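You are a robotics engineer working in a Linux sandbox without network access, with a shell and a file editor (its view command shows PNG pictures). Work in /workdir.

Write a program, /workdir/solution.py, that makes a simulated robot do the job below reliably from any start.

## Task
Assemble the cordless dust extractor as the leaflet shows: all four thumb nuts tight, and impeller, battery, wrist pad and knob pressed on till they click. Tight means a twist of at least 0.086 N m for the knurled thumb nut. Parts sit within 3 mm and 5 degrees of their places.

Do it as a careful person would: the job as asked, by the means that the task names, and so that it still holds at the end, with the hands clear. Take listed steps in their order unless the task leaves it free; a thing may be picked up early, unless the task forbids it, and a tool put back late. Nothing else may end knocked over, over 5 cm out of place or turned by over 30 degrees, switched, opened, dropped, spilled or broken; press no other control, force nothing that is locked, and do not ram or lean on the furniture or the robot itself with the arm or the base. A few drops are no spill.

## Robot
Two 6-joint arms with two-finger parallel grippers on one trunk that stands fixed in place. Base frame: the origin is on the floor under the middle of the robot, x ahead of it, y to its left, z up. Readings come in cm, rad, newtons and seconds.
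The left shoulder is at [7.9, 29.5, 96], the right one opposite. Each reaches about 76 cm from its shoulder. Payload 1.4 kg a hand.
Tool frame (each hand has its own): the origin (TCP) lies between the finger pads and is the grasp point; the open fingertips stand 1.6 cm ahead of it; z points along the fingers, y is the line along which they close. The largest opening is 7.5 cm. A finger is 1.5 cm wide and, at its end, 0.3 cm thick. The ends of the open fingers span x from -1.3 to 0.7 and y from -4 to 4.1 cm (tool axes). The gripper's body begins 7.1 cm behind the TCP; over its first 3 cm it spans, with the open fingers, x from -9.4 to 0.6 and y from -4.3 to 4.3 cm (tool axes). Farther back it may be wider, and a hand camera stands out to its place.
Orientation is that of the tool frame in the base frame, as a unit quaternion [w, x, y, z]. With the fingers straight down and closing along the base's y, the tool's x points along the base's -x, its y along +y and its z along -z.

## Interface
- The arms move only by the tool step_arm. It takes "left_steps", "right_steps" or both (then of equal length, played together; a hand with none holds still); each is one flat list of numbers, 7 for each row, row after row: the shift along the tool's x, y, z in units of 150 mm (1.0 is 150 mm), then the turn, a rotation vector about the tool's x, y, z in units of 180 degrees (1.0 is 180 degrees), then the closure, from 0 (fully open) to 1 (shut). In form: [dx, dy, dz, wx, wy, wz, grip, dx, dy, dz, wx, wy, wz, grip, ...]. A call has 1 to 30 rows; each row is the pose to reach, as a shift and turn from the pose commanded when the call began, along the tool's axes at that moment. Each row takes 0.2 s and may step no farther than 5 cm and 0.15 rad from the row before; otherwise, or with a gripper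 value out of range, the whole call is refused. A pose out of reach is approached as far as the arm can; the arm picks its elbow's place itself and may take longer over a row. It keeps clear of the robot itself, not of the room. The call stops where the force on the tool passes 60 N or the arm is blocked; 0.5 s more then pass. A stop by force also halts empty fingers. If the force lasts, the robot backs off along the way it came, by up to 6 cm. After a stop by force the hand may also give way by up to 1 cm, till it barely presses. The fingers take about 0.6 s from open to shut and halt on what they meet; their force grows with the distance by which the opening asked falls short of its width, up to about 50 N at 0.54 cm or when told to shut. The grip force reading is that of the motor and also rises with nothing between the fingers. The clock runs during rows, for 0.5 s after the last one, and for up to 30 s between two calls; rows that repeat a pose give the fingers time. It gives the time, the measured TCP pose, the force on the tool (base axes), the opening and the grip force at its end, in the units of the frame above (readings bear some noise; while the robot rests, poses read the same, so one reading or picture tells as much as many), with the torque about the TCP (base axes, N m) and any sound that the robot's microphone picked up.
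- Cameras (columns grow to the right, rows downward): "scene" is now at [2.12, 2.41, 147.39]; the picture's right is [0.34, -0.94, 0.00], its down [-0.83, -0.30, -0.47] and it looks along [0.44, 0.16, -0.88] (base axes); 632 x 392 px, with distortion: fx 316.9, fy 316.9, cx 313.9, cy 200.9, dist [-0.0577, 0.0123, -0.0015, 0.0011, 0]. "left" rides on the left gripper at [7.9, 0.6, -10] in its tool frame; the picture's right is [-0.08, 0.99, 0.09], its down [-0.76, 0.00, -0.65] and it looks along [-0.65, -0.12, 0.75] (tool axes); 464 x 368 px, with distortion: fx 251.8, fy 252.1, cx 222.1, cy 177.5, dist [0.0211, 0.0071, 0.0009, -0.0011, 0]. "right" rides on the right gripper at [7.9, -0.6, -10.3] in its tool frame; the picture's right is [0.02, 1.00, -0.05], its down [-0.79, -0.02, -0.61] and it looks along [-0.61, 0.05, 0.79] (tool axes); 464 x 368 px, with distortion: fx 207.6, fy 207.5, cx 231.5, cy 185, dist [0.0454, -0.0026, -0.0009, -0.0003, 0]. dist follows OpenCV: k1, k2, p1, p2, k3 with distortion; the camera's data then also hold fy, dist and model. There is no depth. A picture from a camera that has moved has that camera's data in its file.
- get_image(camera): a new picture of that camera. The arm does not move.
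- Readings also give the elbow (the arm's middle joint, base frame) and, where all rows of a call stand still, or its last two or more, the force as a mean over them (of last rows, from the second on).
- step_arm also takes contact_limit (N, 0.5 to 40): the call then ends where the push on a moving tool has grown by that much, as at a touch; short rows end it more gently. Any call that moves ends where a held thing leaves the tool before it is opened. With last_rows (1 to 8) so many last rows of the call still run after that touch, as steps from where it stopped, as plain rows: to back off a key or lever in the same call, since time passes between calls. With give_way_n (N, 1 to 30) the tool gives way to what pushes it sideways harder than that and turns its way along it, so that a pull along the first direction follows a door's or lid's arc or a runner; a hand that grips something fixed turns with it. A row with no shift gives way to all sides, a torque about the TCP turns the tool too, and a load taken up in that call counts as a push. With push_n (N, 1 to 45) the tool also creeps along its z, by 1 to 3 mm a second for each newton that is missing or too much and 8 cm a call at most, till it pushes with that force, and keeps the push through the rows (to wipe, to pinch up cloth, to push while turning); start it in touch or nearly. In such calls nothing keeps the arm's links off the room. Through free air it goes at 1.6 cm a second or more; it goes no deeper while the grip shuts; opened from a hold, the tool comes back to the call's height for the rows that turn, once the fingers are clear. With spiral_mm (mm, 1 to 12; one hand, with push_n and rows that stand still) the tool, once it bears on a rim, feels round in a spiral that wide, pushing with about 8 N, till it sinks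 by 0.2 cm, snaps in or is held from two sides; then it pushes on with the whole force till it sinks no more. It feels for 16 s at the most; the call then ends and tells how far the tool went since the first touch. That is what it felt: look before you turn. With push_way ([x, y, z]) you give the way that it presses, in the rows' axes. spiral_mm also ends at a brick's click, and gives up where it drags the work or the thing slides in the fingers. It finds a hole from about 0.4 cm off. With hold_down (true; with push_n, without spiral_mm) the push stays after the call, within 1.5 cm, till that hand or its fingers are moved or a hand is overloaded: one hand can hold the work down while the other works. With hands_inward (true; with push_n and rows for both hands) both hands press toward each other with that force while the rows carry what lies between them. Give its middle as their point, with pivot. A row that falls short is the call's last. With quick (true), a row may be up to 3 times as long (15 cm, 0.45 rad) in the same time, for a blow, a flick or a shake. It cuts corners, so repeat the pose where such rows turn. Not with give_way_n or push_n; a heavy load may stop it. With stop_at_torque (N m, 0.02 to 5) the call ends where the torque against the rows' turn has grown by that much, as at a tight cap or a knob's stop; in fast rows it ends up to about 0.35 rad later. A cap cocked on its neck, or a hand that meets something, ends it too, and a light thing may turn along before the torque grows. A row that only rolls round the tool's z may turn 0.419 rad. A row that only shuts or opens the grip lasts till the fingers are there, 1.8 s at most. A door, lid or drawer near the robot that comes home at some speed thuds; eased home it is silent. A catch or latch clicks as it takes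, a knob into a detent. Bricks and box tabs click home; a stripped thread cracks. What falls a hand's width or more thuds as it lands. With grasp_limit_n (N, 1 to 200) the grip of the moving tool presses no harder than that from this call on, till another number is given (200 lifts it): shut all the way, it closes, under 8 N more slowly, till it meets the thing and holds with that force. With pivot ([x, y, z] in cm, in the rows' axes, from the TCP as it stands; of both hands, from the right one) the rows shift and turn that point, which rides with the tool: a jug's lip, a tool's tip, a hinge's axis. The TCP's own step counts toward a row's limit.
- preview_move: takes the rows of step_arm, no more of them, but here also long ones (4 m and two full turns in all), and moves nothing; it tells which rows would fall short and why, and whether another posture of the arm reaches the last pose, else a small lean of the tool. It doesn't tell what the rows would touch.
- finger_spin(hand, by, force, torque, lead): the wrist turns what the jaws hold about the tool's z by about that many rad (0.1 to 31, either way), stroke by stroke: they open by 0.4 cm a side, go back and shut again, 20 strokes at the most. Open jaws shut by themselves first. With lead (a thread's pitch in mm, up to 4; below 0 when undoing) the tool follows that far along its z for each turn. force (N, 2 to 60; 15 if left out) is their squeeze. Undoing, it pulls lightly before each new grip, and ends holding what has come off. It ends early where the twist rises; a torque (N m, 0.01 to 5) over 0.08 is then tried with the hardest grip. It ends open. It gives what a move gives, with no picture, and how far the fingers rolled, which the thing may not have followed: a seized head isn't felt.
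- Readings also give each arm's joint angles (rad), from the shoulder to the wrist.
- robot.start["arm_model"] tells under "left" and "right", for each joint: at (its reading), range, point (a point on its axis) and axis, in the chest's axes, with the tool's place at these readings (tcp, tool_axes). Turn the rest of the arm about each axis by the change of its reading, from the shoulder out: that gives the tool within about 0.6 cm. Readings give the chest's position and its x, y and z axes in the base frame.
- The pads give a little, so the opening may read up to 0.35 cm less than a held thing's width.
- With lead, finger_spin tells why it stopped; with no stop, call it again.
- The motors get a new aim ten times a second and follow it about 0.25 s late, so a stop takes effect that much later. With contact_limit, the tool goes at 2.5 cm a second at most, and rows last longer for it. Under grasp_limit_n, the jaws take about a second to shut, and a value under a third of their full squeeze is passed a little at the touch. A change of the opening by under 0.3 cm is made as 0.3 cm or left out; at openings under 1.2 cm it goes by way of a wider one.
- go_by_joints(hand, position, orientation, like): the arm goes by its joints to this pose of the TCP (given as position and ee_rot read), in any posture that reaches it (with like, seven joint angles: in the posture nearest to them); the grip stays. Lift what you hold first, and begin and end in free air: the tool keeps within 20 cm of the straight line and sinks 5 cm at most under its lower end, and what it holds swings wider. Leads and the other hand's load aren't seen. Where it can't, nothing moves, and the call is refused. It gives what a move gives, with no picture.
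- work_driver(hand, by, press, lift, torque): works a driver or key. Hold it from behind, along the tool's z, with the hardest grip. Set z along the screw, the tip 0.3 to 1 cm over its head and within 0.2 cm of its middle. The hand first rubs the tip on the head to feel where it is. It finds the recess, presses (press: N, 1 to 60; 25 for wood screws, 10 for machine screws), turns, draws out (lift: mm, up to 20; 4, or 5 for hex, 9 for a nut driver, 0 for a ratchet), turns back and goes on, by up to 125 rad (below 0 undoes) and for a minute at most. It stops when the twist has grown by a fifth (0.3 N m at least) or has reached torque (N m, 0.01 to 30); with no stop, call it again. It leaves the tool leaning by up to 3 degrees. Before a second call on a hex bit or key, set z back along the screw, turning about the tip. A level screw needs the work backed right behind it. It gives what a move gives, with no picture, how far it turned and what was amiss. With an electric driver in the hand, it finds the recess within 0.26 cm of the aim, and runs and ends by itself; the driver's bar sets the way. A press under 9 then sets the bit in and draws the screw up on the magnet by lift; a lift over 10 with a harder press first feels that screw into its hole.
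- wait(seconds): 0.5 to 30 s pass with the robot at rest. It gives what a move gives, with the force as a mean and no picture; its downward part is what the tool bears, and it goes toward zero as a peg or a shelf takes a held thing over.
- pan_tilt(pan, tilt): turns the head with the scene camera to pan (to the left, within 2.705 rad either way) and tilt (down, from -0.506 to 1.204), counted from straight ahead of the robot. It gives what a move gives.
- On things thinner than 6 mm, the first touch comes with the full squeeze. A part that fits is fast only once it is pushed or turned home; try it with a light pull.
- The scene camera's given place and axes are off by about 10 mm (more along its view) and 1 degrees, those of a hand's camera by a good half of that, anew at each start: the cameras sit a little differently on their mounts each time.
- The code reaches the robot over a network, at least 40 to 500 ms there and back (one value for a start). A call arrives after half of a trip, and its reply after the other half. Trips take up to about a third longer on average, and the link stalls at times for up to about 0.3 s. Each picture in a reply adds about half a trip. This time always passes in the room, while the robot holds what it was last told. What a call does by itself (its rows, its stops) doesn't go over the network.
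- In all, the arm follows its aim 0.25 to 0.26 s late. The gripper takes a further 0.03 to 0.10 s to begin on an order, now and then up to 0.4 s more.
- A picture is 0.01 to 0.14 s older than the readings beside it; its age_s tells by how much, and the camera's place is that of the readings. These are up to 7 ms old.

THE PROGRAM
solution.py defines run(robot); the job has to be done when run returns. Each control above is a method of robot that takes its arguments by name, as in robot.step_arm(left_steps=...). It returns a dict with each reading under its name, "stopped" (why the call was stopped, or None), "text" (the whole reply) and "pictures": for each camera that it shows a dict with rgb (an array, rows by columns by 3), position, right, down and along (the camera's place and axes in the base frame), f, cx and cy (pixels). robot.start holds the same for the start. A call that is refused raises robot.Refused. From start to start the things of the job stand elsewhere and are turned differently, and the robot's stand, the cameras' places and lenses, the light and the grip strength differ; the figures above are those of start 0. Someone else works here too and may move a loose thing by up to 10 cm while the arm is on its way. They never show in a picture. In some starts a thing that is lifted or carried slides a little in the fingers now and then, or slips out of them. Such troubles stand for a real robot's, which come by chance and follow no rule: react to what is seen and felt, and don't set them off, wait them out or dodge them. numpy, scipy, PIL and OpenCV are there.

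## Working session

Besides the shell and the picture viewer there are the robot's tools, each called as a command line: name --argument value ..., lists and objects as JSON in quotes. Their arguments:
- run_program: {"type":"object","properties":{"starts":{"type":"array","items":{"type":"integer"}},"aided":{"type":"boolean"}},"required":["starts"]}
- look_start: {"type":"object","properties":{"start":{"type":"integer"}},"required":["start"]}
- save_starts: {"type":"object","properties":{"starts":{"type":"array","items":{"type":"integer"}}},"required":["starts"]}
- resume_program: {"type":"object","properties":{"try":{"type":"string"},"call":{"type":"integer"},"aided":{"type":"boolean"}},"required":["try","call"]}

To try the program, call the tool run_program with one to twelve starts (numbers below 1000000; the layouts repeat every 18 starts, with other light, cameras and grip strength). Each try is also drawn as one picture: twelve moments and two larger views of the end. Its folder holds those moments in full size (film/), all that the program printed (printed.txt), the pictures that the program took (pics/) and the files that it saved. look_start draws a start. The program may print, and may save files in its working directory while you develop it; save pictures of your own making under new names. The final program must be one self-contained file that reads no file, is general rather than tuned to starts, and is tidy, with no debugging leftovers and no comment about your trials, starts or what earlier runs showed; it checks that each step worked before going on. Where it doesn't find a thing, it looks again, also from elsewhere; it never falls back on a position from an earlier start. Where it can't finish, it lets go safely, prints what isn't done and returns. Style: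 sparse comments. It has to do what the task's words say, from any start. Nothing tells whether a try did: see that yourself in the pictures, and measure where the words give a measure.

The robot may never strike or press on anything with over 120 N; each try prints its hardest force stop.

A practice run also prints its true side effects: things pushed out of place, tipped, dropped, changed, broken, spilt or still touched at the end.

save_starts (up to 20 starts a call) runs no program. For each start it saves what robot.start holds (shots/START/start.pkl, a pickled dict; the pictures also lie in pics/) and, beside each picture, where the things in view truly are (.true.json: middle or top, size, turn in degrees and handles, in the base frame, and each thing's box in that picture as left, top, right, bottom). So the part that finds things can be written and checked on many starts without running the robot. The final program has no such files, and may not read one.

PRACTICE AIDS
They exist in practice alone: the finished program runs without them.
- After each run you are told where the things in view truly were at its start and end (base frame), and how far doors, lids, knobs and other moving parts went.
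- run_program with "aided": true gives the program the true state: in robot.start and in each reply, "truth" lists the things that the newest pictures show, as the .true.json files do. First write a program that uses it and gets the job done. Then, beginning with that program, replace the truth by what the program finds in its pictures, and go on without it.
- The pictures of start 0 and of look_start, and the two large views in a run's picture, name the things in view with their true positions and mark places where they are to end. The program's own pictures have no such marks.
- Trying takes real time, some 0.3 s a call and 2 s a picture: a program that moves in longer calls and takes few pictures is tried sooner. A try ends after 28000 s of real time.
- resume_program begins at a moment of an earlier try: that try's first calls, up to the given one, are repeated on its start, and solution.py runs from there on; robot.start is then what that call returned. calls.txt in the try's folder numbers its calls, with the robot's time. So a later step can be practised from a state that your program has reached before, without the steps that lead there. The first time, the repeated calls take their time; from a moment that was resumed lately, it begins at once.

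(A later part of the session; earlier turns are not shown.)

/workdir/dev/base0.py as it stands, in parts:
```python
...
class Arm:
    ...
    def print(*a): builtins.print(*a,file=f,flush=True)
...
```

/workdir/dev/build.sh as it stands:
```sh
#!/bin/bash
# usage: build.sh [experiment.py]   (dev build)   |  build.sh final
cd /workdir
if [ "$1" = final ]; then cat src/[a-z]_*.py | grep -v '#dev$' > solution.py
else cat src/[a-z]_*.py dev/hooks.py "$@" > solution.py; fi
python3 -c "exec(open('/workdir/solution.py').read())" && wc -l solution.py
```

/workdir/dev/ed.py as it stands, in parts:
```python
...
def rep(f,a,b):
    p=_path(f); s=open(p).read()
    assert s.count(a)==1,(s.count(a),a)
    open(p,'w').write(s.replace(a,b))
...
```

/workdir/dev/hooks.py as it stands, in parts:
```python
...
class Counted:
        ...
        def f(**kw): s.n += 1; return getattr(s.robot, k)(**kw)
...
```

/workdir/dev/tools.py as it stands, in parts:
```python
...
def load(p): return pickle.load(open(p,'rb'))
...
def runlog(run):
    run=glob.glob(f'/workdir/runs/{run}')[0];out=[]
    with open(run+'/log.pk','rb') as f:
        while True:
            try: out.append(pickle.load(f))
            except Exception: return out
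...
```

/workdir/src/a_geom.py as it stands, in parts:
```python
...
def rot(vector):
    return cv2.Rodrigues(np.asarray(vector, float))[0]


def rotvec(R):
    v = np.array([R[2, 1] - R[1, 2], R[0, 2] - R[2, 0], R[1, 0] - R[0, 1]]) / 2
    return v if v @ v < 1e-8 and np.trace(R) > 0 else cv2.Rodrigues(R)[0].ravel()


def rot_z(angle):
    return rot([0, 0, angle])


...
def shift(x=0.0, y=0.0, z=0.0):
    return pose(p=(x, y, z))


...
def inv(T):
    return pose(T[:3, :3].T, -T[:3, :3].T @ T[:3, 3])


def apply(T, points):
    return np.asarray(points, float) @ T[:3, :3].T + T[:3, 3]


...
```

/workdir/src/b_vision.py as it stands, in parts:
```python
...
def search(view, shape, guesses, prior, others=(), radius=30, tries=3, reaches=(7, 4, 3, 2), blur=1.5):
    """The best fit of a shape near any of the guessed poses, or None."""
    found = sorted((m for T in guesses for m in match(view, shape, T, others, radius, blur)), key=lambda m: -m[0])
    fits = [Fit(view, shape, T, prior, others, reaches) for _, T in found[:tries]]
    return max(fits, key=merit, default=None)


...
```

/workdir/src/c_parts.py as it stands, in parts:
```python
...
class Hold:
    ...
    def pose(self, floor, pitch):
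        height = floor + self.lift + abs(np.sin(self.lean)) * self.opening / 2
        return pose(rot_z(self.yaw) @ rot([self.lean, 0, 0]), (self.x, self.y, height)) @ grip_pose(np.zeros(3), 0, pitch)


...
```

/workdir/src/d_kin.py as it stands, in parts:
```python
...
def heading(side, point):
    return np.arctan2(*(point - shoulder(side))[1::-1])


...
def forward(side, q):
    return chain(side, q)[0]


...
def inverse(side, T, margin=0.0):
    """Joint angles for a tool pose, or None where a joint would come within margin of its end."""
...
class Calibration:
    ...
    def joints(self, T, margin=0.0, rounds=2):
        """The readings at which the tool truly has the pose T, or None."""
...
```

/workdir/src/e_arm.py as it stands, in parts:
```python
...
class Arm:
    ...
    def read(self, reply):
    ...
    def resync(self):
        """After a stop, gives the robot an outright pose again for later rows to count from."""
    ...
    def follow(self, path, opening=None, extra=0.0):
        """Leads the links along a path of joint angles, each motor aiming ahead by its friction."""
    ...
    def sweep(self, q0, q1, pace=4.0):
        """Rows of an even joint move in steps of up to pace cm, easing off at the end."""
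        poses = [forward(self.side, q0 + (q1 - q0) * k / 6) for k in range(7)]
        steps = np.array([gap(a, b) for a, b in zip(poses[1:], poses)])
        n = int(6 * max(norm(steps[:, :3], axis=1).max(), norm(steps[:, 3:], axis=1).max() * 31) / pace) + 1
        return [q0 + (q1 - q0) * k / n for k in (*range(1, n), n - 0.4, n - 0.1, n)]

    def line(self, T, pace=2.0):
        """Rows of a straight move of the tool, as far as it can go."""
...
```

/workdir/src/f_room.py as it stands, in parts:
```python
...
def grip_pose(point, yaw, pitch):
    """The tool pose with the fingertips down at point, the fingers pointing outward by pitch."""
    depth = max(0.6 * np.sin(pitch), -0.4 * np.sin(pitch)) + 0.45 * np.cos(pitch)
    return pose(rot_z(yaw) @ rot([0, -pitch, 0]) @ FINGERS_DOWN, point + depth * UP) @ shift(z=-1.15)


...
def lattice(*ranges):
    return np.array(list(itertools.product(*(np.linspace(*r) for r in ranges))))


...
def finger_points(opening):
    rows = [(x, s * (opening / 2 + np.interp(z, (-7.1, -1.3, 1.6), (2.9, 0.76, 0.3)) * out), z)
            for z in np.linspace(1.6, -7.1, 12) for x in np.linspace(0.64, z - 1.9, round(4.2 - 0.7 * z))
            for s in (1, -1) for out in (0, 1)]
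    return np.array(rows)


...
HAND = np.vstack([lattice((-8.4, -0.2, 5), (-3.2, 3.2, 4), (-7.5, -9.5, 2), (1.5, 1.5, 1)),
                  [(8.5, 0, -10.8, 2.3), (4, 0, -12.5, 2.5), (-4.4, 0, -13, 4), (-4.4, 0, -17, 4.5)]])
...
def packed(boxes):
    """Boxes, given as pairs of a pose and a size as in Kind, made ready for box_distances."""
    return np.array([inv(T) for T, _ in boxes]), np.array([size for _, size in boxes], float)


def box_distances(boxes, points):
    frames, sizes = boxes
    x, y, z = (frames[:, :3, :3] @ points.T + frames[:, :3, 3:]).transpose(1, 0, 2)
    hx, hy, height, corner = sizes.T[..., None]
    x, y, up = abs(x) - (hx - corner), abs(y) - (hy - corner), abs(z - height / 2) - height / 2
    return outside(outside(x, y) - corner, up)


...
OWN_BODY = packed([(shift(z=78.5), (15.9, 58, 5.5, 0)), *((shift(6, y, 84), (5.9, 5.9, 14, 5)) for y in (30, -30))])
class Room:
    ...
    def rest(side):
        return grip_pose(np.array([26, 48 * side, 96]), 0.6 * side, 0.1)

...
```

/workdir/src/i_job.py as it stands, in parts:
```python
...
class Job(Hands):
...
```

```bash
cd /workdir && cat dev/tools.py dev/ed.py dev/multi dev/lg dev/sm dev/track; ls dev; cat /tmp/mk.py /tmp/fr3.py; ls runs | tail -25; df -h /workdir | tail -1
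```

```text
import glob,pickle,json,sys,os,time
for f in sorted(glob.glob('/workdir/src/[a-y]_*.py')): exec(compile(open(f).read(),f,'exec'))
exec(open('/workdir/dev/sheet.py').read())
np.set_printoptions(suppress=True,linewidth=200,precision=3)
def load(p): return pickle.load(open(p,'rb'))
def draw(view,items=(),fits=(),s=3,box=None,others=(),text='',gamma=1.,flip=True):
    H,W=view.rgb.shape[:2]
    x0,y0,x1,y1=box if box is not None else (0,0,W,H)
    M=np.array([[s,0,-s*x0+(s-1)/2],[0,s,-s*y0+(s-1)/2]],float)
    im=cv2.warpAffine(view.rgb[:,:,::-1],M,(int((x1-x0)*s),int((y1-y0)*s)),flags=cv2.INTER_CUBIC)
    im=(255*(np.clip(im,0,255)/255)**gamma).astype(np.uint8)
    def dot(p,c):
        q=(M@np.r_[p,1])*16
        if abs(q).max()<1e6: cv2.circle(im,(int(q[0]),int(q[1])),14,c,-1,cv2.LINE_AA,4)
    for k,(shape,T) in enumerate(items):
        p,n,_=outline(view,shape,T,others)
        for a in view.project(apply(T,p)): dot(a,[(0,255,255),(255,0,255),(255,255,0)][k%3])
    for f in fits:
        if not hasattr(f,'points'): continue
        for a,m,t in zip(view.project(apply(f.T,f.points)),f.miss,f.trust): dot(a,(0,255,0) if abs(m)<.9 and t>.2 else (0,0,255))
    if flip: im=im[::-1,::-1].copy()
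    cv2.putText(im,text,(3,14),0,.5,(0,0,0),3,cv2.LINE_AA);cv2.putText(im,text,(3,14),0,.5,(0,255,255),1,cv2.LINE_AA)
    return im
def around(view,P,r):
    c=view.project(P).round().astype(int); return (c[0]-r,c[1]-r,c[0]+r,c[1]+r)
def rectify(view,T,z,hx,hy,s=40,grid=True,gamma=1.):
    xs=np.arange(-hx,hx,1/s);ys=-np.arange(-hy,hy,1/s)
    X,Y=np.meshgrid(xs,ys);im=view.sample(view.project(apply(T,np.dstack([X,Y,X*0+z]))))
    im=(255*(np.clip(im[:,:,::-1],0,255)/255)**gamma).astype(np.uint8).copy()
    if grid:
        for x in range(-int(hx),int(hx)+1):
            for y in range(-int(hy),int(hy)+1): cv2.circle(im,(int(round((x+hx)*s)),int(round((hy-y)*s))),2 if x%5==0 and y%5==0 else 1,(0,0,255),-1)
    return im
def tpose(t): return pose(rot_z(t['yaw']*DEG),[*t['centre'][:2],t['foot_top_z'][0]])
def true_things(s):
    seen={}
    for f in glob.glob(f'/workdir/shots/{s}/pics/*.true.json'):
        for t in json.load(open(f))['things']: seen[(t['name'],tuple(t['centre']))]=t
    return list(seen.values())
def true_of(s,name): return [t for t in true_things(s) if name in t['name']]
from scipy.spatial import cKDTree
def tune(make,P,free,obs,prior,iters=4,reaches=(3,2),bias=True,verbose=True):
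    """obs: list of [view,T,others]; make(P)->shape"""
    P=dict(P)
    for it in range(iters):
        S=make(P);Sk=[make({**P,k:P[k]+.02}) for k in free];n=len(free)+1
        H=np.zeros((n,n));g=np.zeros(n);ss=[]
        for o in obs:
            v,T,oth=o[:3];f=Fit(v,S,T,prior,oth,reaches,mean=o[3] if len(o)>3 else None)
            if f.count<10: continue
            o[1]=T=f.T;at=v.project(apply(T,f.points));nn=f.normal;W=apply(T,f.points)
            sl=(((v.project(W+1e-3*np.eye(3)[:,None])-at)*nn).sum(2)/1e-3).T;J=np.c_[sl,np.cross(W-T[:3,3],sl)]
            w=f.trust/(1+(f.miss/(.35*reaches[-1]))**2)**2;D=[]
            for s in Sk:
                p2,n2,_=outline(v,s,T,oth);a2=v.project(apply(T,p2))
                d,i=cKDTree(np.c_[a2,n2*12]).query(np.c_[at,nn*12]);D.append(((a2[i]-at)*nn).sum(1));w=w*(d<3.5)*(abs(D[-1])<.8)*((nn*n2[i]).sum(1)>.999)
            D=np.array([x/.02 for x in D]+[np.ones(len(at))]).T
            A=J.T@(J*w[:,None])+prior*.3;B=J.T@(D*w[:,None]);C=D.T@(D*w[:,None])
            H+=C-B.T@np.linalg.solve(A,B);g+=D.T@(w*f.miss)-B.T@np.linalg.solve(A,J.T@(w*f.miss));ss.append((np.median(abs(f.miss)),f.share))
        H+=np.eye(n)*20;H[-1,-1]+=0 if bias else 1e9
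        d=np.linalg.solve(H+np.diag(np.diag(H))*1e-4,g);d[:-1]=np.clip(d[:-1],-.2,.2)
        for k,x in zip(free,d): P[k]+=x
        if verbose: print(it,np.mean(ss,0),'bias',d[-1].round(3),{k:round(float(P[k]),3) for k in free} if it==iters-1 else np.abs(d[:-1]).max().round(3))
    return P
def calset(run):
    L=load(f'/workdir/runs/{run}/log.pkl');out=[]
    for i in range(len(L)):
        if L[i][0] in('cal','finger'):
            h,qc,r=L[i-1][1];side=1 if h=='left' else -1
            out.append(dict(tag=L[i][0],h=h,side=side,qc=qc,q=read_joints(h,side,r),w=r[h+'_grip_width'],pic=L[i][1]['pictures'][h]))
    return out
def oldcal(s,h):
    a=load('/workdir/dev/cals.pkl')[s,h];c=Calibration(a[0],a[1]);c.x=a[2];c.cov=a[3];return c
exec(open('/workdir/dev/hooks.py').read())
def runlog(run):
    run=glob.glob(f'/workdir/runs/{run}')[0];out=[]
    with open(run+'/log.pk','rb') as f:
        while True:
            try: out.append(pickle.load(f))
            except Exception: return out
def mkview(d):
    v=View({**d['pic'],'rgb':cv2.imdecode(d['pic']['rgb'],1)});v.T=d['T'];v.n=d['n'];v.truth=d['truth'];v.tag=d['tag'];v.hand=d['hand'];v.d=d
    if 'tool' in d: v.q,v.tool,v.width=d['q'],d['tool'],d['width'];v.fingers=(finger_shape(round(v.width,2)),v.tool)
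    return v
def views(run,tag=None,ns=None): return [mkview(d) for d in runlog(run) if d['kind']=='view' and (tag is None or d['tag']==tag) and (ns is None or d['n'] in ns)]
def film(run,ns,out='v/a.png',cols=3,r=None,size=480,gamma=.75,at=(0,0,1.4)):
    L=runlog(run);ims=[]
    for n in ns:
        v=[mkview(d) for d in L if d['kind']=='view' and d['n']==n][0]
        F=[type('F',(),d) for d in L if d['kind']=='fit' and d['n']==n]
        if r and hasattr(v,'tool'): ims.append(draw(v,fits=F,s=size/2/r,box=around(v,apply(v.tool,at),r),text=f'{n} {v.tag}',gamma=gamma))
        else: ims.append(draw(v,fits=F,s=size/v.size[0],text=f'{n} {v.tag}',gamma=gamma,flip=hasattr(v,'tool')))
    sheet(ims,cols,'/workdir/'+out)
class Fake:
    Refused=Exception
    def __init__(s,n=0): s.start=load(f'/workdir/shots/{n}/start.pkl')
def say(*a): print(*[round(float(x),2) if isinstance(x,(float,np.floating)) else x for x in a])
def keep(*a,**k): pass

NAMES={'chassis':CHASSIS,'damper':DAMPER,'thumb nut':NUT,'knob':KNOB,'fan frame':FRAME,'impeller':IMPELLER,'battery':BATTERY,'wrist pad':PAD,'hood':HOOD,'filter':FILTER,'grille':GRILLE}
def surveyed(run,cls=None):
    H=restore(Fake(),cls or Eyes,run+'/cp_cal'); V=[v for v in views(run) if v.tag in ('','cal','survey')]; seen={}
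    for v in V:
        if v.hand!='scene': H.arms[v.hand=='right'].place(v)
        for t in v.truth or []:
            if not any(n==t['name'] and norm(np.subtract(c,t['centre']))<1 for n,c in seen): seen[t['name'],tuple(t['centre'])]=t
    W=H.chassis.T@inv(tpose(truth_of('chassis',list(seen.values()))[0]))
    return H,V,[(k,apply(W,t['centre']),t['tilt'],t) for t in seen.values() for n,k in NAMES.items() if n in t['name']]
def middle_of(k,T): return Thing(k,T).middle
def _path(f): return '/workdir/' + (f if '/' in f else f'src/{f}.py')
def rep(f,a,b):
    p=_path(f); s=open(p).read()
    assert s.count(a)==1,(s.count(a),a)
    open(p,'w').write(s.replace(a,b))
def between(f,a,b,new):
    p=_path(f); s=open(p).read()
    assert s.count(a)==1,(s.count(a),a)
    i=s.index(a); j=s.index(b,i) if b else len(s)
    open(p,'w').write(s[:i]+new+s[j:])
#!/usr/bin/env python3
# multi RUN start:n,n start:n [size=] [r=] [cols=]
import sys; A=sys.argv[1:]; exec(open('/workdir/dev/tools.py').read())
o=dict(size=330,r=0,cols=4); ims=[]
for a in A[1:]:
    if '=' in a: o[a.split('=')[0]]=int(a.split('=')[1])
for a in A[1:]:
    if ':' not in a: continue
    s,ns=a.split(':'); L=runlog(f'{A[0]}_*start{s}')
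    for n in map(int,ns.split(',')):
        v=[mkview(d) for d in L if d['kind']=='view' and d['n']==n][0]; F=[type('F',(),d) for d in L if d['kind']=='fit' and d['n']==n]; r=o['r']
        if r: ims.append(draw(v,fits=F,s=o['size']/2/r,box=around(v,apply(v.tool,(0,0,2)),r),text=f'{s}:{n} {v.tag}',gamma=.75))
        else: ims.append(draw(v,fits=F,s=o['size']/v.size[0],text=f'{s}:{n} {v.tag}',gamma=.75,flip=hasattr(v,'tool')))
sheet(ims,o['cols'],'/workdir/v/a.png')
#!/bin/bash
# lg RUN FROM TO [pattern]
awk -v a=$2 -v b=$3 '$1>=a && $1<=b' /workdir/runs/$1/out.txt | grep -E "${4:-STEP|PICK|PECK|CONFIRM|TROUBLE|FAILED|CRASH|SEEK|STAND|SET DOWN|!!|TWIST|TIGHTEN|press|DRAG|RAKE}" | sed 's/np.float64//g; s/  */ /g; s/-0\.0 /0 /g; s/ 0\.0 / 0 /g; s/ mm//g; s/thumb //' | cut -c1-${W:-150}
#!/usr/bin/env python3
# sm RUN : compact story of each start
import sys,glob,re
for f in sorted(glob.glob(f'/workdir/runs/{sys.argv[1]}_*/out.txt'),key=lambda f:int(re.findall(r'start(\d+)',f)[0])):
    s=int(re.findall(r'start(\d+)',f)[0])
    if len(sys.argv)>2 and str(s) not in sys.argv[2:]: continue
    o=[];n=0
    for l in open(f):
        w=l.split()
        if len(w)<2: continue
        t=w[0].split('.')[0]
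        if w[1]=='line_up': n+=1
        if w[1] in('PECK','dipped','TROUBLE') and n>4: o.append(f'lu{n}')
        if w[1] in('PECK','dipped','TROUBLE'): n=0
        if w[1]=='STEP': o.append(f'|{w[2]}@{t}')
        elif w[1]=='PICK': o.append(('L' if ' left ' in l else 'R')+'%d'%round(float(w[-2])))
        elif w[1]=='PECK': o.append('.')
        elif w[1]=='SET': o.append('>')
        elif w[1]=='STAND': o.append('su')
        elif w[1]=='DRAG': o.append('d')
        elif w[1]=='RAKE': o.append('rake')
        elif w[1]=='TWIST': o.append('T')
        elif w[1]=='TIPS': o.append('tips')
        elif w[1]=='SEEK': o.append('seek')
        elif w[1]=='askew': o.append('askew')
        elif w[1]=='TROUBLE': o.append(f'[{t} '+' '.join(x for x in w[2:] if x not in('the','is','does','its','it'))[:42]+']')
        elif w[1] in('FAILED','CRASH'): o.append(w[1])
        elif w[1]=='FINAL': o.append('END@'+t+' real '+w[-1])
    print(s,f'({s%18})',' '.join(o).replace(' .','.').replace(' d','d').replace(' |','|').replace(' T','T'))
#!/usr/bin/env python3
# track RUN NAME FROM TO : changes of true poses
import sys; A=sys.argv[1:]; exec(open('/workdir/dev/tools.py').read())
known=[]
for d in runlog(A[0]):
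    if d['kind']=='view' and d['clock']<=float(A[3]):
        for t in truth_of(A[1],d['truth'] or [{'name':''}]):
            key=np.r_[t['centre'],t['tilt']/20]
            if not any(norm(key-k)<float(A[4] if len(A)>4 else .25) for k in known):
                known.append(key)
                if d['clock']>=float(A[2]) and t['centre'][2]<float(A[5] if len(A)>5 else 77.5): print('%.0f'%d['clock'],d['n'],d['tag'],t['centre'],'y',t['yaw'],'t',t['tilt'])
base0.py
build.sh
cals.pkl
clicks
common.py
dry.py
dryall
e1.py
e2.py
e3.py
e4.py
e5.py
e6.py
ed.py
ev_small.py
extras.pkl
film
full.py
hooks.py
kin_check.py
layouts.pkl
lg
maps.py
multi
only.py
shapes.py
sheet.py
sm
sub.py
tools.py
track
x1.py
exec(open('/workdir/dev/tools.py').read())
D=[]
for run in sorted(glob.glob('runs/029_*')+glob.glob('runs/019_*')+glob.glob('runs/018_*')):
    if not os.path.exists(run+'/log.pk'): continue
    L=runlog(run[5:]); V=[d for d in L if d['kind']=='view']; F={}
    for d in L:
        if d['kind']=='fit': F.setdefault(d['n'],{})[d['name']]=d['T']
    for a,b in zip(V,V[1:]):
        f=F.get(a['n'],{})
        if a['tag']=='put thumb nut' and 'chassis' in f and 'thumb nut' in f and b['n'] not in F and b['tag']==a['tag'] and truth_of('chassis',a['truth']) and a['width']<2:
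            cp=load(sorted(glob.glob(run+'/cp_s*'))[0]); D.append((run[5:],a,f,cp['board'][2,3]+.9))
print(len(D)); pickle.dump(D,open('/tmp/nutviews.pkl','wb'))
exec(open('/workdir/dev/tools.py').read())
import re
obs=load('/tmp/nutobs.pkl'); rows=[]
for o in obs:
    v=o[1]; T=o[2]; W=rot_z(-yaw_of(inv(T)@v['tool']@pose(FINGERS_DOWN))); e=W@((inv(T)@o[6]['thumb nut'])[:3,3]-o[8])*10
    if norm(e)>6: continue
    ray=unit(W@T[:3,:3].T@(o[6]['thumb nut'][:3,3]-v['T'][:3,3]))
    ls=[l for l in open(f'runs/{o[0]}/out.txt') if l.split() and re.match(r'[\d.]+$',l.split()[0]) and float(l.split()[0])<v['clock']]
    g=lambda k:[float(x) for x in re.findall(r'\[(\S+) (\S+) (\S+) mm',[l for l in ls if k in l][-1])[0]]
    rows.append((int(o[0][:3]),*e,e@ray,e@unit(np.cross(ray,[0,1,0])),g('dipped')[2],g('gripped')[2],o[4]))
R=np.array(rows)
for r in (18,19,29):
    A=R[R[:,0]==r]; print(r,len(A),'mean',A[:,1:8].mean(0),'sd',A[:,1:8].std(0),'mincount',np.sort(A[:,8])[:4])
    X=np.c_[A[:,6:8],np.ones(len(A))]; c=np.linalg.lstsq(X,A[:,1],rcond=None)[0]; print('  ex ~',c,(A[:,1]-X@c).std())
print(R[R[:,0]==29][:,[1,6]].T.round(1))
022_start50
022_start52
023_start36
023_start37
023_start39
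023_start40
023_start45
023_start46
023_start48
023_start52
024_start36
025_start36
026_start36
027_start13
028_start2
029_start55
029_start56
029_start58
029_start59
029_start62
029_start63
029_start66
029_start67
029_start68
029_start70
/dev/vda        252G  6.3G   75G   8% /
```

```bash
cd /workdir && grep -l preview dev/*.py; cat > dev/probe.py <<'EOF'
def run(robot):
    H = Job(robot); rng = np.random.default_rng(int(robot.start['left_position'][0] * 100)); out = []; t0 = time.time()
    for arm in H.arms: arm.follow(arm.sweep(arm.q, arm.cal.joints(H.rest(arm.side))))
    for arm in H.arms:
        home = grip_pose(np.array([33, 22 * arm.side, 92]), 0, 0.1)
        arm.follow(arm.sweep(arm.q, arm.cal.joints(home))); arm.resync()
        origin = inv(forward(arm.side, arm.aim)); n = 0; t0 = time.time()
        while time.time() - t0 < 150:
            p = np.array([rng.uniform(15, 21), arm.side * rng.uniform(-8, 48), rng.choice([rng.uniform(74, 80), rng.uniform(74, 90)])])
            yaw = heading(arm.side, p) + rng.uniform(-2, 2); pitch = rng.uniform(-.6, .5); lean = rng.choice([0, rng.uniform(-.6, .6)])
            T = pose(rot_z(yaw) @ rot([lean, 0, 0]), p) @ grip_pose(np.zeros(3), 0, pitch)
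            def room(T): return min((box_distances(OWN_BODY, apply(T, HAND[:, :3])) - HAND[:, 3]).min(), box_distances(OWN_BODY, apply(T, finger_points(2.5))).min())
            xs = [x for x in np.arange(25, -10, -.25) if room(shift(x) @ T) < 0]
            if not xs: continue
            Ts = [shift(xs[0] + d) @ T for d in np.r_[9, 7, np.arange(6, -1, -.25)]]
            if any(inverse(arm.side, t, .03) is None for t in Ts): continue
            steps = []
            for t in Ts:
                R = origin @ t; steps += [*R[:3, 3] / 15, *rotvec(R[:3, :3]) / np.pi, 1 - 2.5 / 7.5]
            try: r = robot.preview_move(**{arm.hand + '_steps': [float(x) for x in steps]})
            except robot.Refused as e: r = dict(text='REFUSED ' + str(e))
            out.append((arm.side, np.array(Ts), {k: v for k, v in r.items() if k not in ('pictures', 'truth')})); n += 1
        arm.follow(arm.sweep(arm.q, arm.cal.joints(H.rest(arm.side))))
        print(n)
    pickle.dump(out, open('probe.pkl', 'wb'))
EOF
dev/build.sh dev/probe.py
```

```text
dev/e6.py
2338 solution.py
```

run_program --starts '[0,1]' --aided true

```text
start 0: the program ran to its end; ended at 221 s after 1250 calls; force stops 0; side effects: none; picture: runs/030_start0/film.png
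truly, at the start (base frame, cm): extractor chassis middle [50.2, 4.1, 78.0], turned -92.0 degrees; rubber damper middle [50.7, 29.8, 75.5], turned 84.0 degrees; rubber damper middle [31.0, 25.0, 74.6], turned -59.0 degrees; rubber damper middle [43.3, -9.0, 75.5], turned 15.0 degrees; rubber damper middle [34.7, -5.7, 74.6], turned -88.0 degrees; fan frame middle [57.2, 20.5, 76.2], turned -74.0 degrees; extractor hood middle [48.1, 43.0, 79.1], turned 150.0 degrees; pleated filter middle [58.2, -13.2, 76.1], turned 130.0 degrees; top grille middle [59.0, -27.9, 76.0], turned 100.0 degrees; fan impeller middle [47.4, 19.0, 76.6], turned 89.0 degrees; knurled thumb nut middle [34.4, -2.1, 75.0], turned -78.0 degrees; knurled thumb nut middle [48.8, -34.9, 75.6], turned 55.0 degrees; knurled thumb nut middle [43.7, -17.9, 75.6], turned 1.0 degrees; knurled thumb nut middle [44.3, -29.6, 75.6], turned 130.0 degrees; battery pack middle [30.8, 32.4, 75.0], turned 108.0 degrees; wrist pad middle [35.0, -22.4, 76.4], turned 82.0 degrees
truly, at the end (base frame, cm): extractor chassis middle [50.2, 4.1, 78.0], turned -92.0 degrees; rubber damper middle [50.7, 29.8, 75.5], turned 84.0 degrees; rubber damper middle [31.0, 25.0, 74.6], turned -59.0 degrees; rubber damper middle [43.3, -9.0, 75.5], turned 15.0 degrees; rubber damper middle [34.7, -5.7, 74.6], turned -88.0 degrees; fan frame middle [57.2, 20.5, 76.2], turned -74.0 degrees; extractor hood middle [48.1, 43.0, 79.1], turned 150.0 degrees; pleated filter middle [58.2, -13.2, 76.1], turned 130.0 degrees; top grille middle [59.0, -27.9, 76.0], turned 100.0 degrees; fan impeller middle [47.4, 19.0, 76.6], turned 89.0 degrees; knurled thumb nut middle [34.4, -2.1, 75.0], turned -78.0 degrees; knurled thumb nut middle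 [48.8, -34.9, 75.6], turned 55.0 degrees; knurled thumb nut middle [43.7, -17.9, 75.6], turned 1.0 degrees; knurled thumb nut middle [44.3, -29.6, 75.6], turned 130.0 degrees; battery pack middle [30.8, 32.4, 75.0], turned 108.0 degrees; wrist pad middle [35.0, -22.4, 76.4], turned 82.0 degrees
617
625

start 1: the program ran to its end; ended at 210 s after 1308 calls; force stops 0; side effects: none; picture: runs/030_start1/film.png
truly, at the start (base frame, cm): extractor chassis middle [51.1, -6.5, 78.6], turned 79.0 degrees; rubber damper middle [30.8, 18.6, 75.3], turned -30.0 degrees; rubber damper middle [42.1, 24.6, 76.2], turned 52.0 degrees; rubber damper middle [35.7, -5.4, 76.2], turned -3.0 degrees; rubber damper middle [37.1, 3.6, 76.2], turned -19.0 degrees; fan frame middle [56.5, 13.5, 76.9], turned -24.0 degrees; extractor hood middle [56.4, 35.1, 79.6], turned -100.0 degrees; pleated filter middle [52.1, -24.4, 76.8], turned 106.0 degrees; top grille middle [52.4, -40.7, 76.7], turned -21.0 degrees; fan impeller middle [45.3, 10.1, 77.2], turned 136.0 degrees; knurled thumb nut middle [33.6, -14.9, 76.3], turned -66.0 degrees; knurled thumb nut middle [40.3, -41.1, 76.3], turned 131.0 degrees; knurled thumb nut middle [42.4, -29.4, 76.3], turned -127.0 degrees; knurled thumb nut middle [35.6, -40.8, 76.3], turned 45.0 degrees; battery pack middle [45.2, 28.5, 76.6], turned -52.0 degrees; wrist pad middle [29.6, -31.6, 77.1], turned -61.0 degrees
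truly, at the end (base frame, cm): extractor chassis middle [51.1, -6.5, 78.6], turned 79.0 degrees; rubber damper middle [30.8, 18.6, 75.3], turned -30.0 degrees; rubber damper middle [42.1, 24.6, 76.2], turned 52.0 degrees; rubber damper middle [35.7, -5.4, 76.2], turned -3.0 degrees; rubber damper middle [37.1, 3.6, 76.2], turned -19.0 degrees; fan frame middle [56.5, 13.5, 76.9], turned -24.0 degrees; extractor hood middle [56.4, 35.1, 79.6], turned -100.0 degrees; pleated filter middle [52.1, -24.4, 76.8], turned 106.0 degrees; top grille middle [52.4, -40.7, 76.7], turned -21.0 degrees; fan impeller middle [45.3, 10.1, 77.2], turned 136.0 degrees; knurled thumb nut middle [33.6, -14.9, 76.3], turned -66.0 degrees; knurled thumb nut middle [40.3, -41.1, 76.3], turned 131.0 degrees; knurled thumb nut middle [42.4, -29.4, 76.3], turned -127.0 degrees; knurled thumb nut middle [35.6, -40.8, 76.3], turned 45.0 degrees; battery pack middle [45.2, 28.5, 76.6], turned -52.0 degrees; wrist pad middle [29.6, -31.6, 77.1], turned -61.0 degrees
635
665
```

```bash
cd /workdir && cat > /tmp/p1.py <<'EOF'
exec(open('/workdir/dev/tools.py').read())
import re,collections
D=load('runs/030_start0/probe.pkl')+load('runs/030_start1/probe.pkl')
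print(D[0][2]); print(D[5][2])
c=collections.Counter(re.sub(r'[-\d.]+','#',d[2]['text'])[:150] for d in D)
for k,n in c.most_common(8): print(n,k)
EOF
python3 /tmp/p1.py | cut -c1-900
```

```text
{'stopped': None, 'text': "left hand would fall short: row 19, 20, 21, 22, 23, 24, 25, 26, 27, 28, 29, 30 (row 19: the arm would meet the robot's body; short by 0.6 cm and 0.0 rad; no clear posture reaches the last pose from here)", 'left hand would fall short': "row 19, 20, 21, 22, 23, 24, 25, 26, 27, 28, 29, 30 (row 19: the arm would meet the robot's body; short by 0.6 cm and 0.0 rad; no clear posture reaches the last pose from here)"}
{'stopped': None, 'text': "left hand would fall short: row 17, 18, 19, 20, 21, 22, 23, 24, 25, 26, 27, 28, 29, 30 (row 17: the arm would meet the robot's body; short by 0.4 cm and 0.0 rad; no clear posture reaches the last pose from here)", 'left hand would fall short': "row 17, 18, 19, 20, 21, 22, 23, 24, 25, 26, 27, 28, 29, 30 (row 17: the arm would meet the robot's body; short by 0.4 cm and 0.0 rad; no clear posture reaches the last pose from here)"}
303 every row is in reach
87 left hand would fall short: row #, #, #, #, #, #, #, #, #, #, #, # (row #: the arm would meet the robot's body; short by # cm and # rad; no clear post
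84 right hand would fall short: row #, #, #, #, #, #, #, #, #, #, #, # (row #: the arm would meet the robot's body; short by # cm and # rad; no clear pos
78 right hand would fall short: row #, #, #, #, #, #, #, #, #, #, #, #, #, # (row #: the arm would meet the robot's body; short by # cm and # rad; no cle
77 left hand would fall short: row #, #, #, #, #, #, #, #, #, #, # (row #: the arm would meet the robot's body; short by # cm and # rad; no clear posture
76 right hand would fall short: row #, #, #, #, #, #, #, #, #, # (row #: the arm would meet the robot's body; short by # cm and # rad; no clear posture r
73 left hand would fall short: row #, #, #, #, #, #, #, #, #, #, #, #, # (row #: the arm would meet the robot's body; short by # cm and # rad; no clear p
72 left hand would fall short: row #, #, #, #, #, #, #, #, #, # (row #: the arm would meet the robot's body; short by # cm and # rad; no clear posture re
```

```bash
cd /workdir && cat > /tmp/p2.py <<'EOF'
exec(open('/workdir/dev/tools.py').read())
import re,collections
from scipy.optimize import least_squares
D=load('runs/030_start0/probe.pkl')+load('runs/030_start1/probe.pkl')
B=[];F=[];why=collections.Counter()
for s,Ts,r in D:
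    m=re.search(r'\(row (\d+): ([^;]*); short by ([\d.]+)',r['text'])
    if not m: F.append((s,Ts[-1])); continue
    why[m[2]]+=1; k=int(m[1])-1
    if k>2: B.append((s,shift(.125)@Ts[k],float(m[3]),k))
    else: why['early']+=1
print(why,len(B),len(F),np.percentile([b[2] for b in B],[5,50,95]))
pickle.dump((B,F),open('/tmp/probe.pkl','wb'))
body=packed([(shift(z=78.9),(16.4,58,6.9,0)),*((shift(6,y,84),(5.9,5.9,14,5)) for y in (30,-30))])
R=[]
for s,T,_,k in B:
    d=box_distances(body,apply(T,HAND[:,:3]))-HAND[:,3]; f=box_distances(body,apply(T,finger_points(2.5)))
    R.append([f[0].min(),d[0,:40].min(),d[0,40].min(),d[0,41:].min(),f[1:].min(),d[1:,:40].min(),d[1:,40].min(),d[1:,41:].min()])
R=np.array(R); w=R.argmin(1)
for k in range(8):
    if (w==k).any(): print(k,(w==k).sum(),np.percentile(R[w==k,k],[1,10,25,50,75,90,99]),'all min',R[:,k].min())
R=[]
for s,T in F:
    d=box_distances(body,apply(T,HAND[:,:3]))-HAND[:,3]; f=box_distances(body,apply(T,finger_points(2.5)))
    R.append([f[0].min(),d[0,:40].min(),d[0,40].min(),d[0,41:].min(),f[1:].min(),d[1:,:40].min(),d[1:,40].min(),d[1:,41:].min()])
print('free min',np.min(R,0))
EOF
python3 /tmp/p2.py | cut -c1-900
```

```text
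Counter({"the arm would meet the robot's body": 2237, 'early': 47, 'joint 6 at its end (1 is at the shoulder)': 2}) 2192 303 [0.3 0.4 0.6]
0 780 [-0.76 -0.08  0.34  1.06  1.74  2.03  2.23] all min -1.516128024712609
1 798 [-1.16 -0.38  0.36  1.18  1.51  1.84  2.13] all min -1.4935977079788003
2 430 [-2.11 -1.58 -1.2  -0.57  0.05  0.67  1.63] all min -2.2171926776225557
3 24 [-1.92 -1.8  -1.59 -1.29 -0.97 -0.59 -0.3 ] all min -1.9413817886484468
4 11 [-0.64 -0.29 -0.01  0.74  1.73  1.88  2.38] all min -0.6797133347214688
5 41 [-0.42  0.36  1.17  1.58  1.92  2.03  2.23] all min -0.5248665443464073
6 102 [-0.83 -0.62 -0.4  -0.09  0.35  0.69  2.56] all min -0.849130184844868
7 6 [-0.47 -0.41 -0.31  0.08  0.67  1.02  1.24] all min -0.4801214292179061
free min [-1.77 -2.07 -2.23 -2.31  0.68 -0.89 -0.97 -0.89]
```

```bash
cd /workdir && cat > /tmp/p3.py <<'EOF'
exec(open('/workdir/dev/tools.py').read())
B,F=load('/tmp/probe.pkl')
body=packed([(shift(z=78.9),(16.4,58,6.9,0)),*((shift(6,y,84),(5.9,5.9,14,5)) for y in (30,-30))])
im=np.full((900,1200,3),255,np.uint8)
def dot(x,y,c): cv2.circle(im,(int(x),int(y)),2,c,-1)
for s,T,_,k in B:
    P=np.vstack([apply(T,finger_points(2.5)),apply(T,HAND[:,:3])]); r=np.r_[np.zeros(len(P)-len(HAND)),HAND[:,3]]
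    d=box_distances(body,P).min(0)-r; i=d.argmin(); j=i-(len(P)-len(HAND)); p=P[i]
    c=(255,0,0) if j<0 else (0,160,0) if j<40 else (0,0,255) if j==40 else (0,0,0)
    dot(20+(p[0]-8)*22,440-(p[2]-76)*18,c); dot(400+abs(p[1])*13,300-d[i]*60,c)
    l=apply(inv(T),p)
    dot(250+l[0]*20+np.random.randn()*2,700-d[i]*60,c)
    n=T[:3,:3].T@[-1,0,0]; dot(830+np.arctan2(n[1],n[0])*110,700-d[i]*60,c)
for y in (300,700):
    for k in (-2,-1,0,1,2): cv2.line(im,(380 if y==300 else 0,y-60*k),(1200,y-60*k),(0,0,0) if k==0 else (200,200,200),1)
cv2.rectangle(im,(20,int(440-(85.8-76)*18)),(int(20+8.4*22),int(440-2.9*18)),(0,0,0),1)
cv2.imwrite('v/a.png',im)
EOF
python3 /tmp/p3.py
```

```text
(no output)
```

View /workdir/v/a.png

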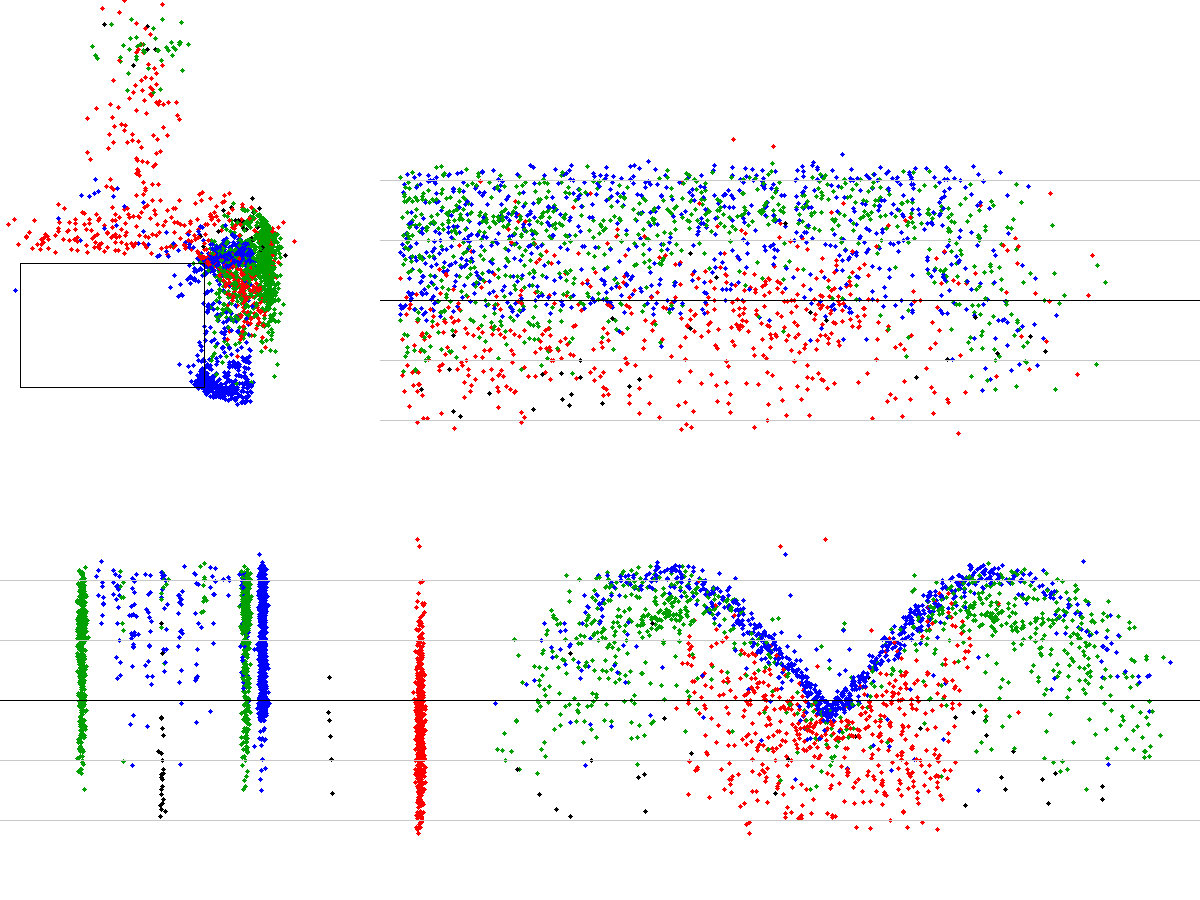

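```bash
cd /workdir && cat > /tmp/p4.py <<'EOF'
exec(open('/workdir/dev/tools.py').read())
from scipy.optimize import least_squares
B,F=load('/tmp/probe.pkl')
Ts=np.array([b[1] for b in B]+[f[1] for f in F]); nb=len(B)
def dist(body,P):
    W=(Ts[:,:3,:3]@P.T+Ts[:,:3,3:]).transpose(0,2,1).reshape(-1,3)
    return box_distances(body,W).min(0).reshape(len(Ts),-1)
FP=finger_points(7.5)
def groups(x):
    body=packed([(shift(z=x[1]),(x[0],58,x[2]-x[1],0)),*((shift(6,y,84),(x[3],x[3],14,5)) for y in (30,-30))])
    H=lattice((x[4],x[5],5),(-x[6],x[6],4),(x[7],x[8],2))
    return np.c_[dist(body,FP).min(1)-x[9],dist(body,H).min(1)-x[10],dist(body,np.array([[x[11],s*x[12],x[13]] for s in(1,-1)])).min(1)-x[14]]
def res(x):
    d=groups(x).min(1); d[nb:]=np.minimum(d[nb:],0); return np.r_[d,(x-x0)*.05]
x0=np.array([16.4,78.9,85.8,5.9,-8.4,-.2,3.2,-7.5,-9.5,0,1.5,8.5,.3,-10.8,1.5])
r=least_squares(res,x0,loss='soft_l1',f_scale=.15,diff_step=1e-3,max_nfev=25); print(r.x); G=groups(r.x); w=G.argmin(1)
for k in range(3): print(k,(w[:nb]==k).sum(),np.percentile(G[:nb][w[:nb]==k,k],[0,1,10,50,90,99,100]))
print(np.percentile(G[nb:].min(1),[0,1,10]))
pickle.dump(r.x,open('/tmp/px.pkl','wb'))
EOF
time python3 /tmp/p4.py
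```

```text
[ 17.07  77.94  87.52   6.58  -8.62  -0.05   3.64  -4.55 -79.55  -1.1   -1.96   9.77   0.73 -12.33  -0.72]
0 1948 [-3.52 -1.34 -0.32  0.04  0.28  1.08  3.63]
1 3 [-0.01 -0.01 -0.01  0.03  0.05  0.05  0.05]
2 241 [-0.99 -0.84 -0.39  0.12  0.71  1.41  1.79]
[-3.53 -3.23 -2.85]
real	0m20.434s
user	0m34.933s
sys	0m5.229s
```

```bash
cd /workdir && sed -i 's/finger_points(2.5)/finger_points(7.5)/g; s/HAND\[:,3\]\]/HAND[:,3]-np.r_[[0]*40,1.5,1.5,1.5,1.5]]/; s/dot(250+l\[0\]\*20/dot(330+l[2]*20/' /tmp/p3.py && python3 /tmp/p3.py
```

```text
(no output)
```

View /workdir/v/a.png

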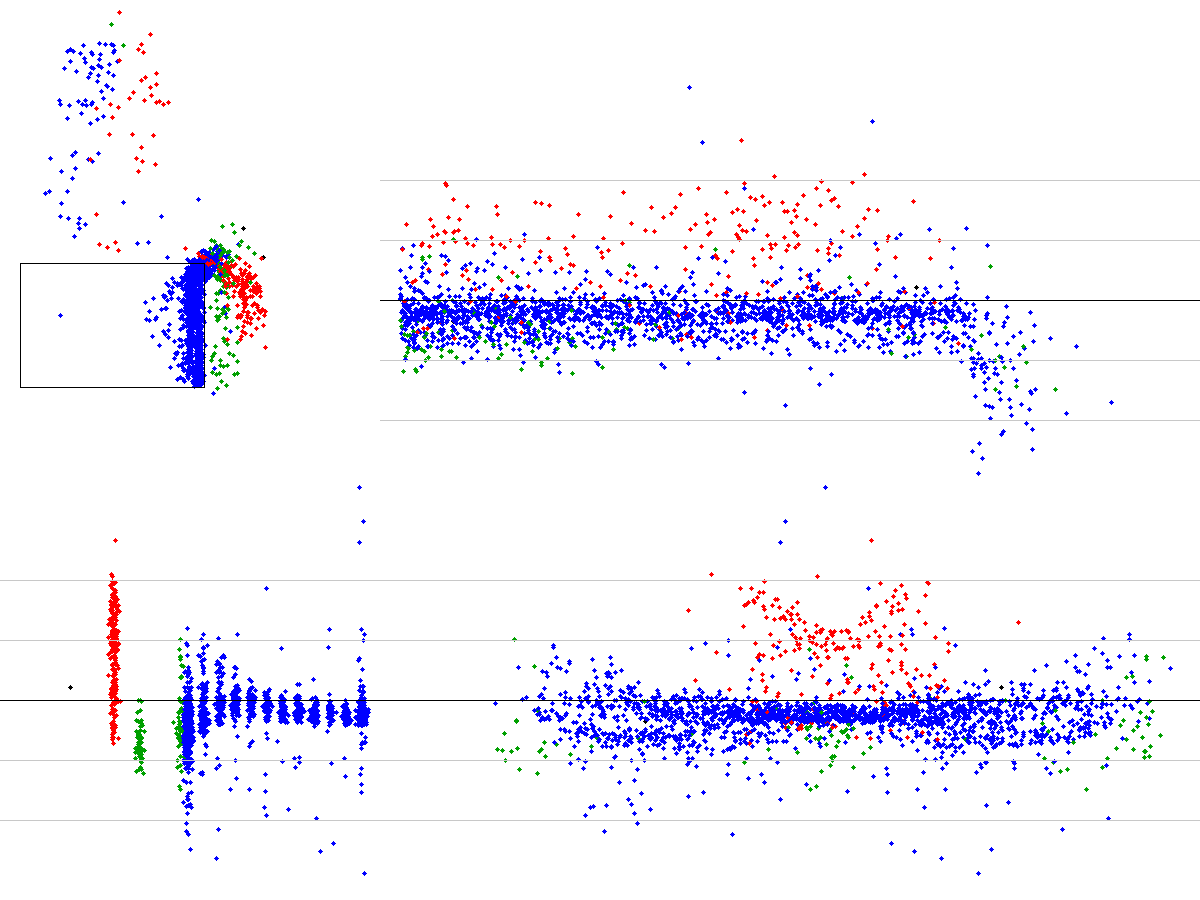

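```bash
cd /workdir && cat > /tmp/p5.py <<'EOF'
exec(open('/workdir/dev/tools.py').read())
body=packed([(shift(z=78.9),(16.4,44,6.9,0)),*((shift(6,y,84),(5.9,5.9,14,5)) for y in (30,-30))])
def ds(side,q,w):
    T=forward(side,q); d=box_distances(body,apply(T,HAND[:,:3])).min(0)-HAND[:,3]
    return np.array([box_distances(body,apply(T,finger_points(round(w,1)))).min(),box_distances(body,apply(T,finger_points(7.5))).min(),d[:40].min(),d[40]])
ok=[]
for run in sorted(glob.glob('runs/029_*')+glob.glob('runs/02[23]_*')):
    n=0
    for d in runlog(run[5:]):
        if d['kind']!='reply': continue
        s=1 if d['hand']=='left' else -1; w=d['r'][d['hand']+'_grip_width']; t=str(d['r'])
        if "robot's body" in t:
            n+=1
            if n<3: print(run[5:],d['clock'],w,ds(s,d['aim'],w),ds(s,d['motor'],w))
        elif forward(s,d['aim'])[0,3]<30: ok.append(ds(s,d['aim'],w))
ok=np.array(ok); print(np.sort(ok,0)[:6])
EOF
python3 /tmp/p5.py
```

```text
022_start44 191.1 6.49 [-0.46 -0.95  0.72  2.59] [-0.02 -0.51  1.36  3.38]
022_start48 101.4 5.12 [-0.49 -1.18 -0.07  3.21] [-0.45 -1.4  -0.    2.87]
022_start48 121.6 5.14 [-0.85 -1.83 -0.4   3.55] [ 0.5  -0.33  1.52  3.67]
029_start56 1592.8 5.06 [ 1.    0.76  0.94 16.31] [ 2.26  2.02  2.52 17.04]
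029_start59 1058.9 3.54 [ 0.36  0.28  0.08 15.77] [ 1.65  1.2   1.72 16.41]
029_start63 508.3 3.19 [-0.35 -1.07  1.43  1.77] [-0.07 -0.81  1.96  2.19]
029_start63 511.4 4.0 [-0.06 -0.89  5.4   2.65] [-0.33 -0.87  1.91  2.11]
029_start68 272.6 2.81 [9.81 9.26 8.59 0.11] [ 8.97  8.41  7.98 -0.6 ]
[[-0.76 -2.08 -0.49 -0.98]
 [-0.45 -2.08 -0.47 -0.86]
 [-0.41 -1.99 -0.4  -0.79]
 [-0.39 -1.9  -0.15 -0.61]
 [-0.39 -1.81 -0.15 -0.6 ]
 [-0.37 -1.47 -0.13 -0.57]]
```

```bash
cd /workdir && python3 - <<'EOF'
exec(open('/workdir/dev/ed.py').read())
rep('dev/probe.py',"arm.cal.joints(home))); arm.resync()","arm.cal.joints(home)), 2.5); arm.resync()")
rep('dev/probe.py',"rng.uniform(-2, 2); pitch = rng.uniform(-.6, .5)","rng.choice([rng.uniform(-2, 2), rng.uniform(1.3, 2.05), -rng.uniform(1.3, 2.05)]); pitch = rng.uniform(-.7, .8)")
rep('dev/probe.py',"rng.uniform(-8, 48)","rng.uniform(-15, 40)")
rep('dev/probe.py',"np.arange(6, -1, -.25)","np.arange(4.5, -2.5, -.25)")
rep('dev/probe.py',"< 150","< 200")
EOF
dev/build.sh dev/probe.py
```

```text
2338 solution.py
```

run_program --starts '[0]' --aided true

```text
start 0: the program ran to its end; ended at 291 s after 1670 calls; force stops 0; side effects: none; picture: runs/031_start0/film.png
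truly, at the start (base frame, cm): extractor chassis middle [50.2, 4.1, 78.0], turned -92.0 degrees; rubber damper middle [50.7, 29.8, 75.5], turned 84.0 degrees; rubber damper middle [31.0, 25.0, 74.6], turned -59.0 degrees; rubber damper middle [43.3, -9.0, 75.5], turned 15.0 degrees; rubber damper middle [34.7, -5.7, 74.6], turned -88.0 degrees; fan frame middle [57.2, 20.5, 76.2], turned -74.0 degrees; extractor hood middle [48.1, 43.0, 79.1], turned 150.0 degrees; pleated filter middle [58.2, -13.2, 76.1], turned 130.0 degrees; top grille middle [59.0, -27.9, 76.0], turned 100.0 degrees; fan impeller middle [47.4, 19.0, 76.6], turned 89.0 degrees; knurled thumb nut middle [34.4, -2.1, 75.0], turned -78.0 degrees; knurled thumb nut middle [48.8, -34.9, 75.6], turned 55.0 degrees; knurled thumb nut middle [43.7, -17.9, 75.6], turned 1.0 degrees; knurled thumb nut middle [44.3, -29.6, 75.6], turned 130.0 degrees; battery pack middle [30.8, 32.4, 75.0], turned 108.0 degrees; wrist pad middle [35.0, -22.4, 76.4], turned 82.0 degrees
truly, at the end (base frame, cm): extractor chassis middle [50.2, 4.1, 78.0], turned -92.0 degrees; rubber damper middle [50.7, 29.8, 75.5], turned 84.0 degrees; rubber damper middle [31.0, 25.0, 74.6], turned -59.0 degrees; rubber damper middle [43.3, -9.0, 75.5], turned 15.0 degrees; rubber damper middle [34.7, -5.7, 74.6], turned -88.0 degrees; fan frame middle [57.2, 20.5, 76.2], turned -74.0 degrees; extractor hood middle [48.1, 43.0, 79.1], turned 150.0 degrees; pleated filter middle [58.2, -13.2, 76.1], turned 130.0 degrees; top grille middle [59.0, -27.9, 76.0], turned 100.0 degrees; fan impeller middle [47.4, 19.0, 76.6], turned 89.0 degrees; knurled thumb nut middle [34.4, -2.1, 75.0], turned -78.0 degrees; knurled thumb nut middle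 [48.8, -34.9, 75.6], turned 55.0 degrees; knurled thumb nut middle [43.7, -17.9, 75.6], turned 1.0 degrees; knurled thumb nut middle [44.3, -29.6, 75.6], turned 130.0 degrees; battery pack middle [30.8, 32.4, 75.0], turned 108.0 degrees; wrist pad middle [35.0, -22.4, 76.4], turned 82.0 degrees
859
803
```

```bash
cd /workdir && cat > /tmp/p6.py <<'EOF'
exec(open('/workdir/dev/tools.py').read())
import re
B=[];F=[]
for s,Ts,r in load('runs/031_start0/probe.pkl'):
    m=re.search(r'\(row (\d+): ([^;]*); short by ([\d.]+)',r['text'])
    if not m: F.append((s,Ts[-1])); continue
    k=int(m[1])-1
    if k>2 and 'body' in m[2]: B.append((s,shift(.125)@Ts[k],float(m[3]),k))
pickle.dump((B,F),open('/tmp/probe2.pkl','wb')); print(len(B),len(F))
body=packed([(shift(z=78.9),(16.4,44,6.9,0))])
G=lattice((-14,14,57),(-8,8,33),(-20,3,47)); D=np.full(len(G),9.)
for s,T,_,k in B:
    if s==1: D=np.minimum(D,box_distances(body,apply(T,G))[0])
D=D.reshape(57,33,47)>-.45; ims=[]
for ax,(a,b) in ((1,(0,2)),(0,(1,2)),(2,(0,1))):
    im=cv2.cvtColor(cv2.resize(np.uint8(255-np.minimum(D.sum(ax),20)*7-60*D.any(ax)).T,None,fx=8,fy=8,interpolation=0),8); o=np.array([-14,-8,-20])
    px=lambda p:(int((p[a]-o[a])*16+4),int((p[b]-o[b])*16+4))
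    for h in HAND: cv2.circle(im,px(h),int(h[3]*16),(0,0,255),1)
    for h in finger_points(2.5): cv2.circle(im,px(h),1,(255,0,0),-1)
    ims.append(cv2.copyMakeBorder(im,0,376-im.shape[0],0,4,0))
cv2.imwrite('v/a.png',np.hstack(ims))
EOF
python3 /tmp/p6.py
```

```text
1593 33
```

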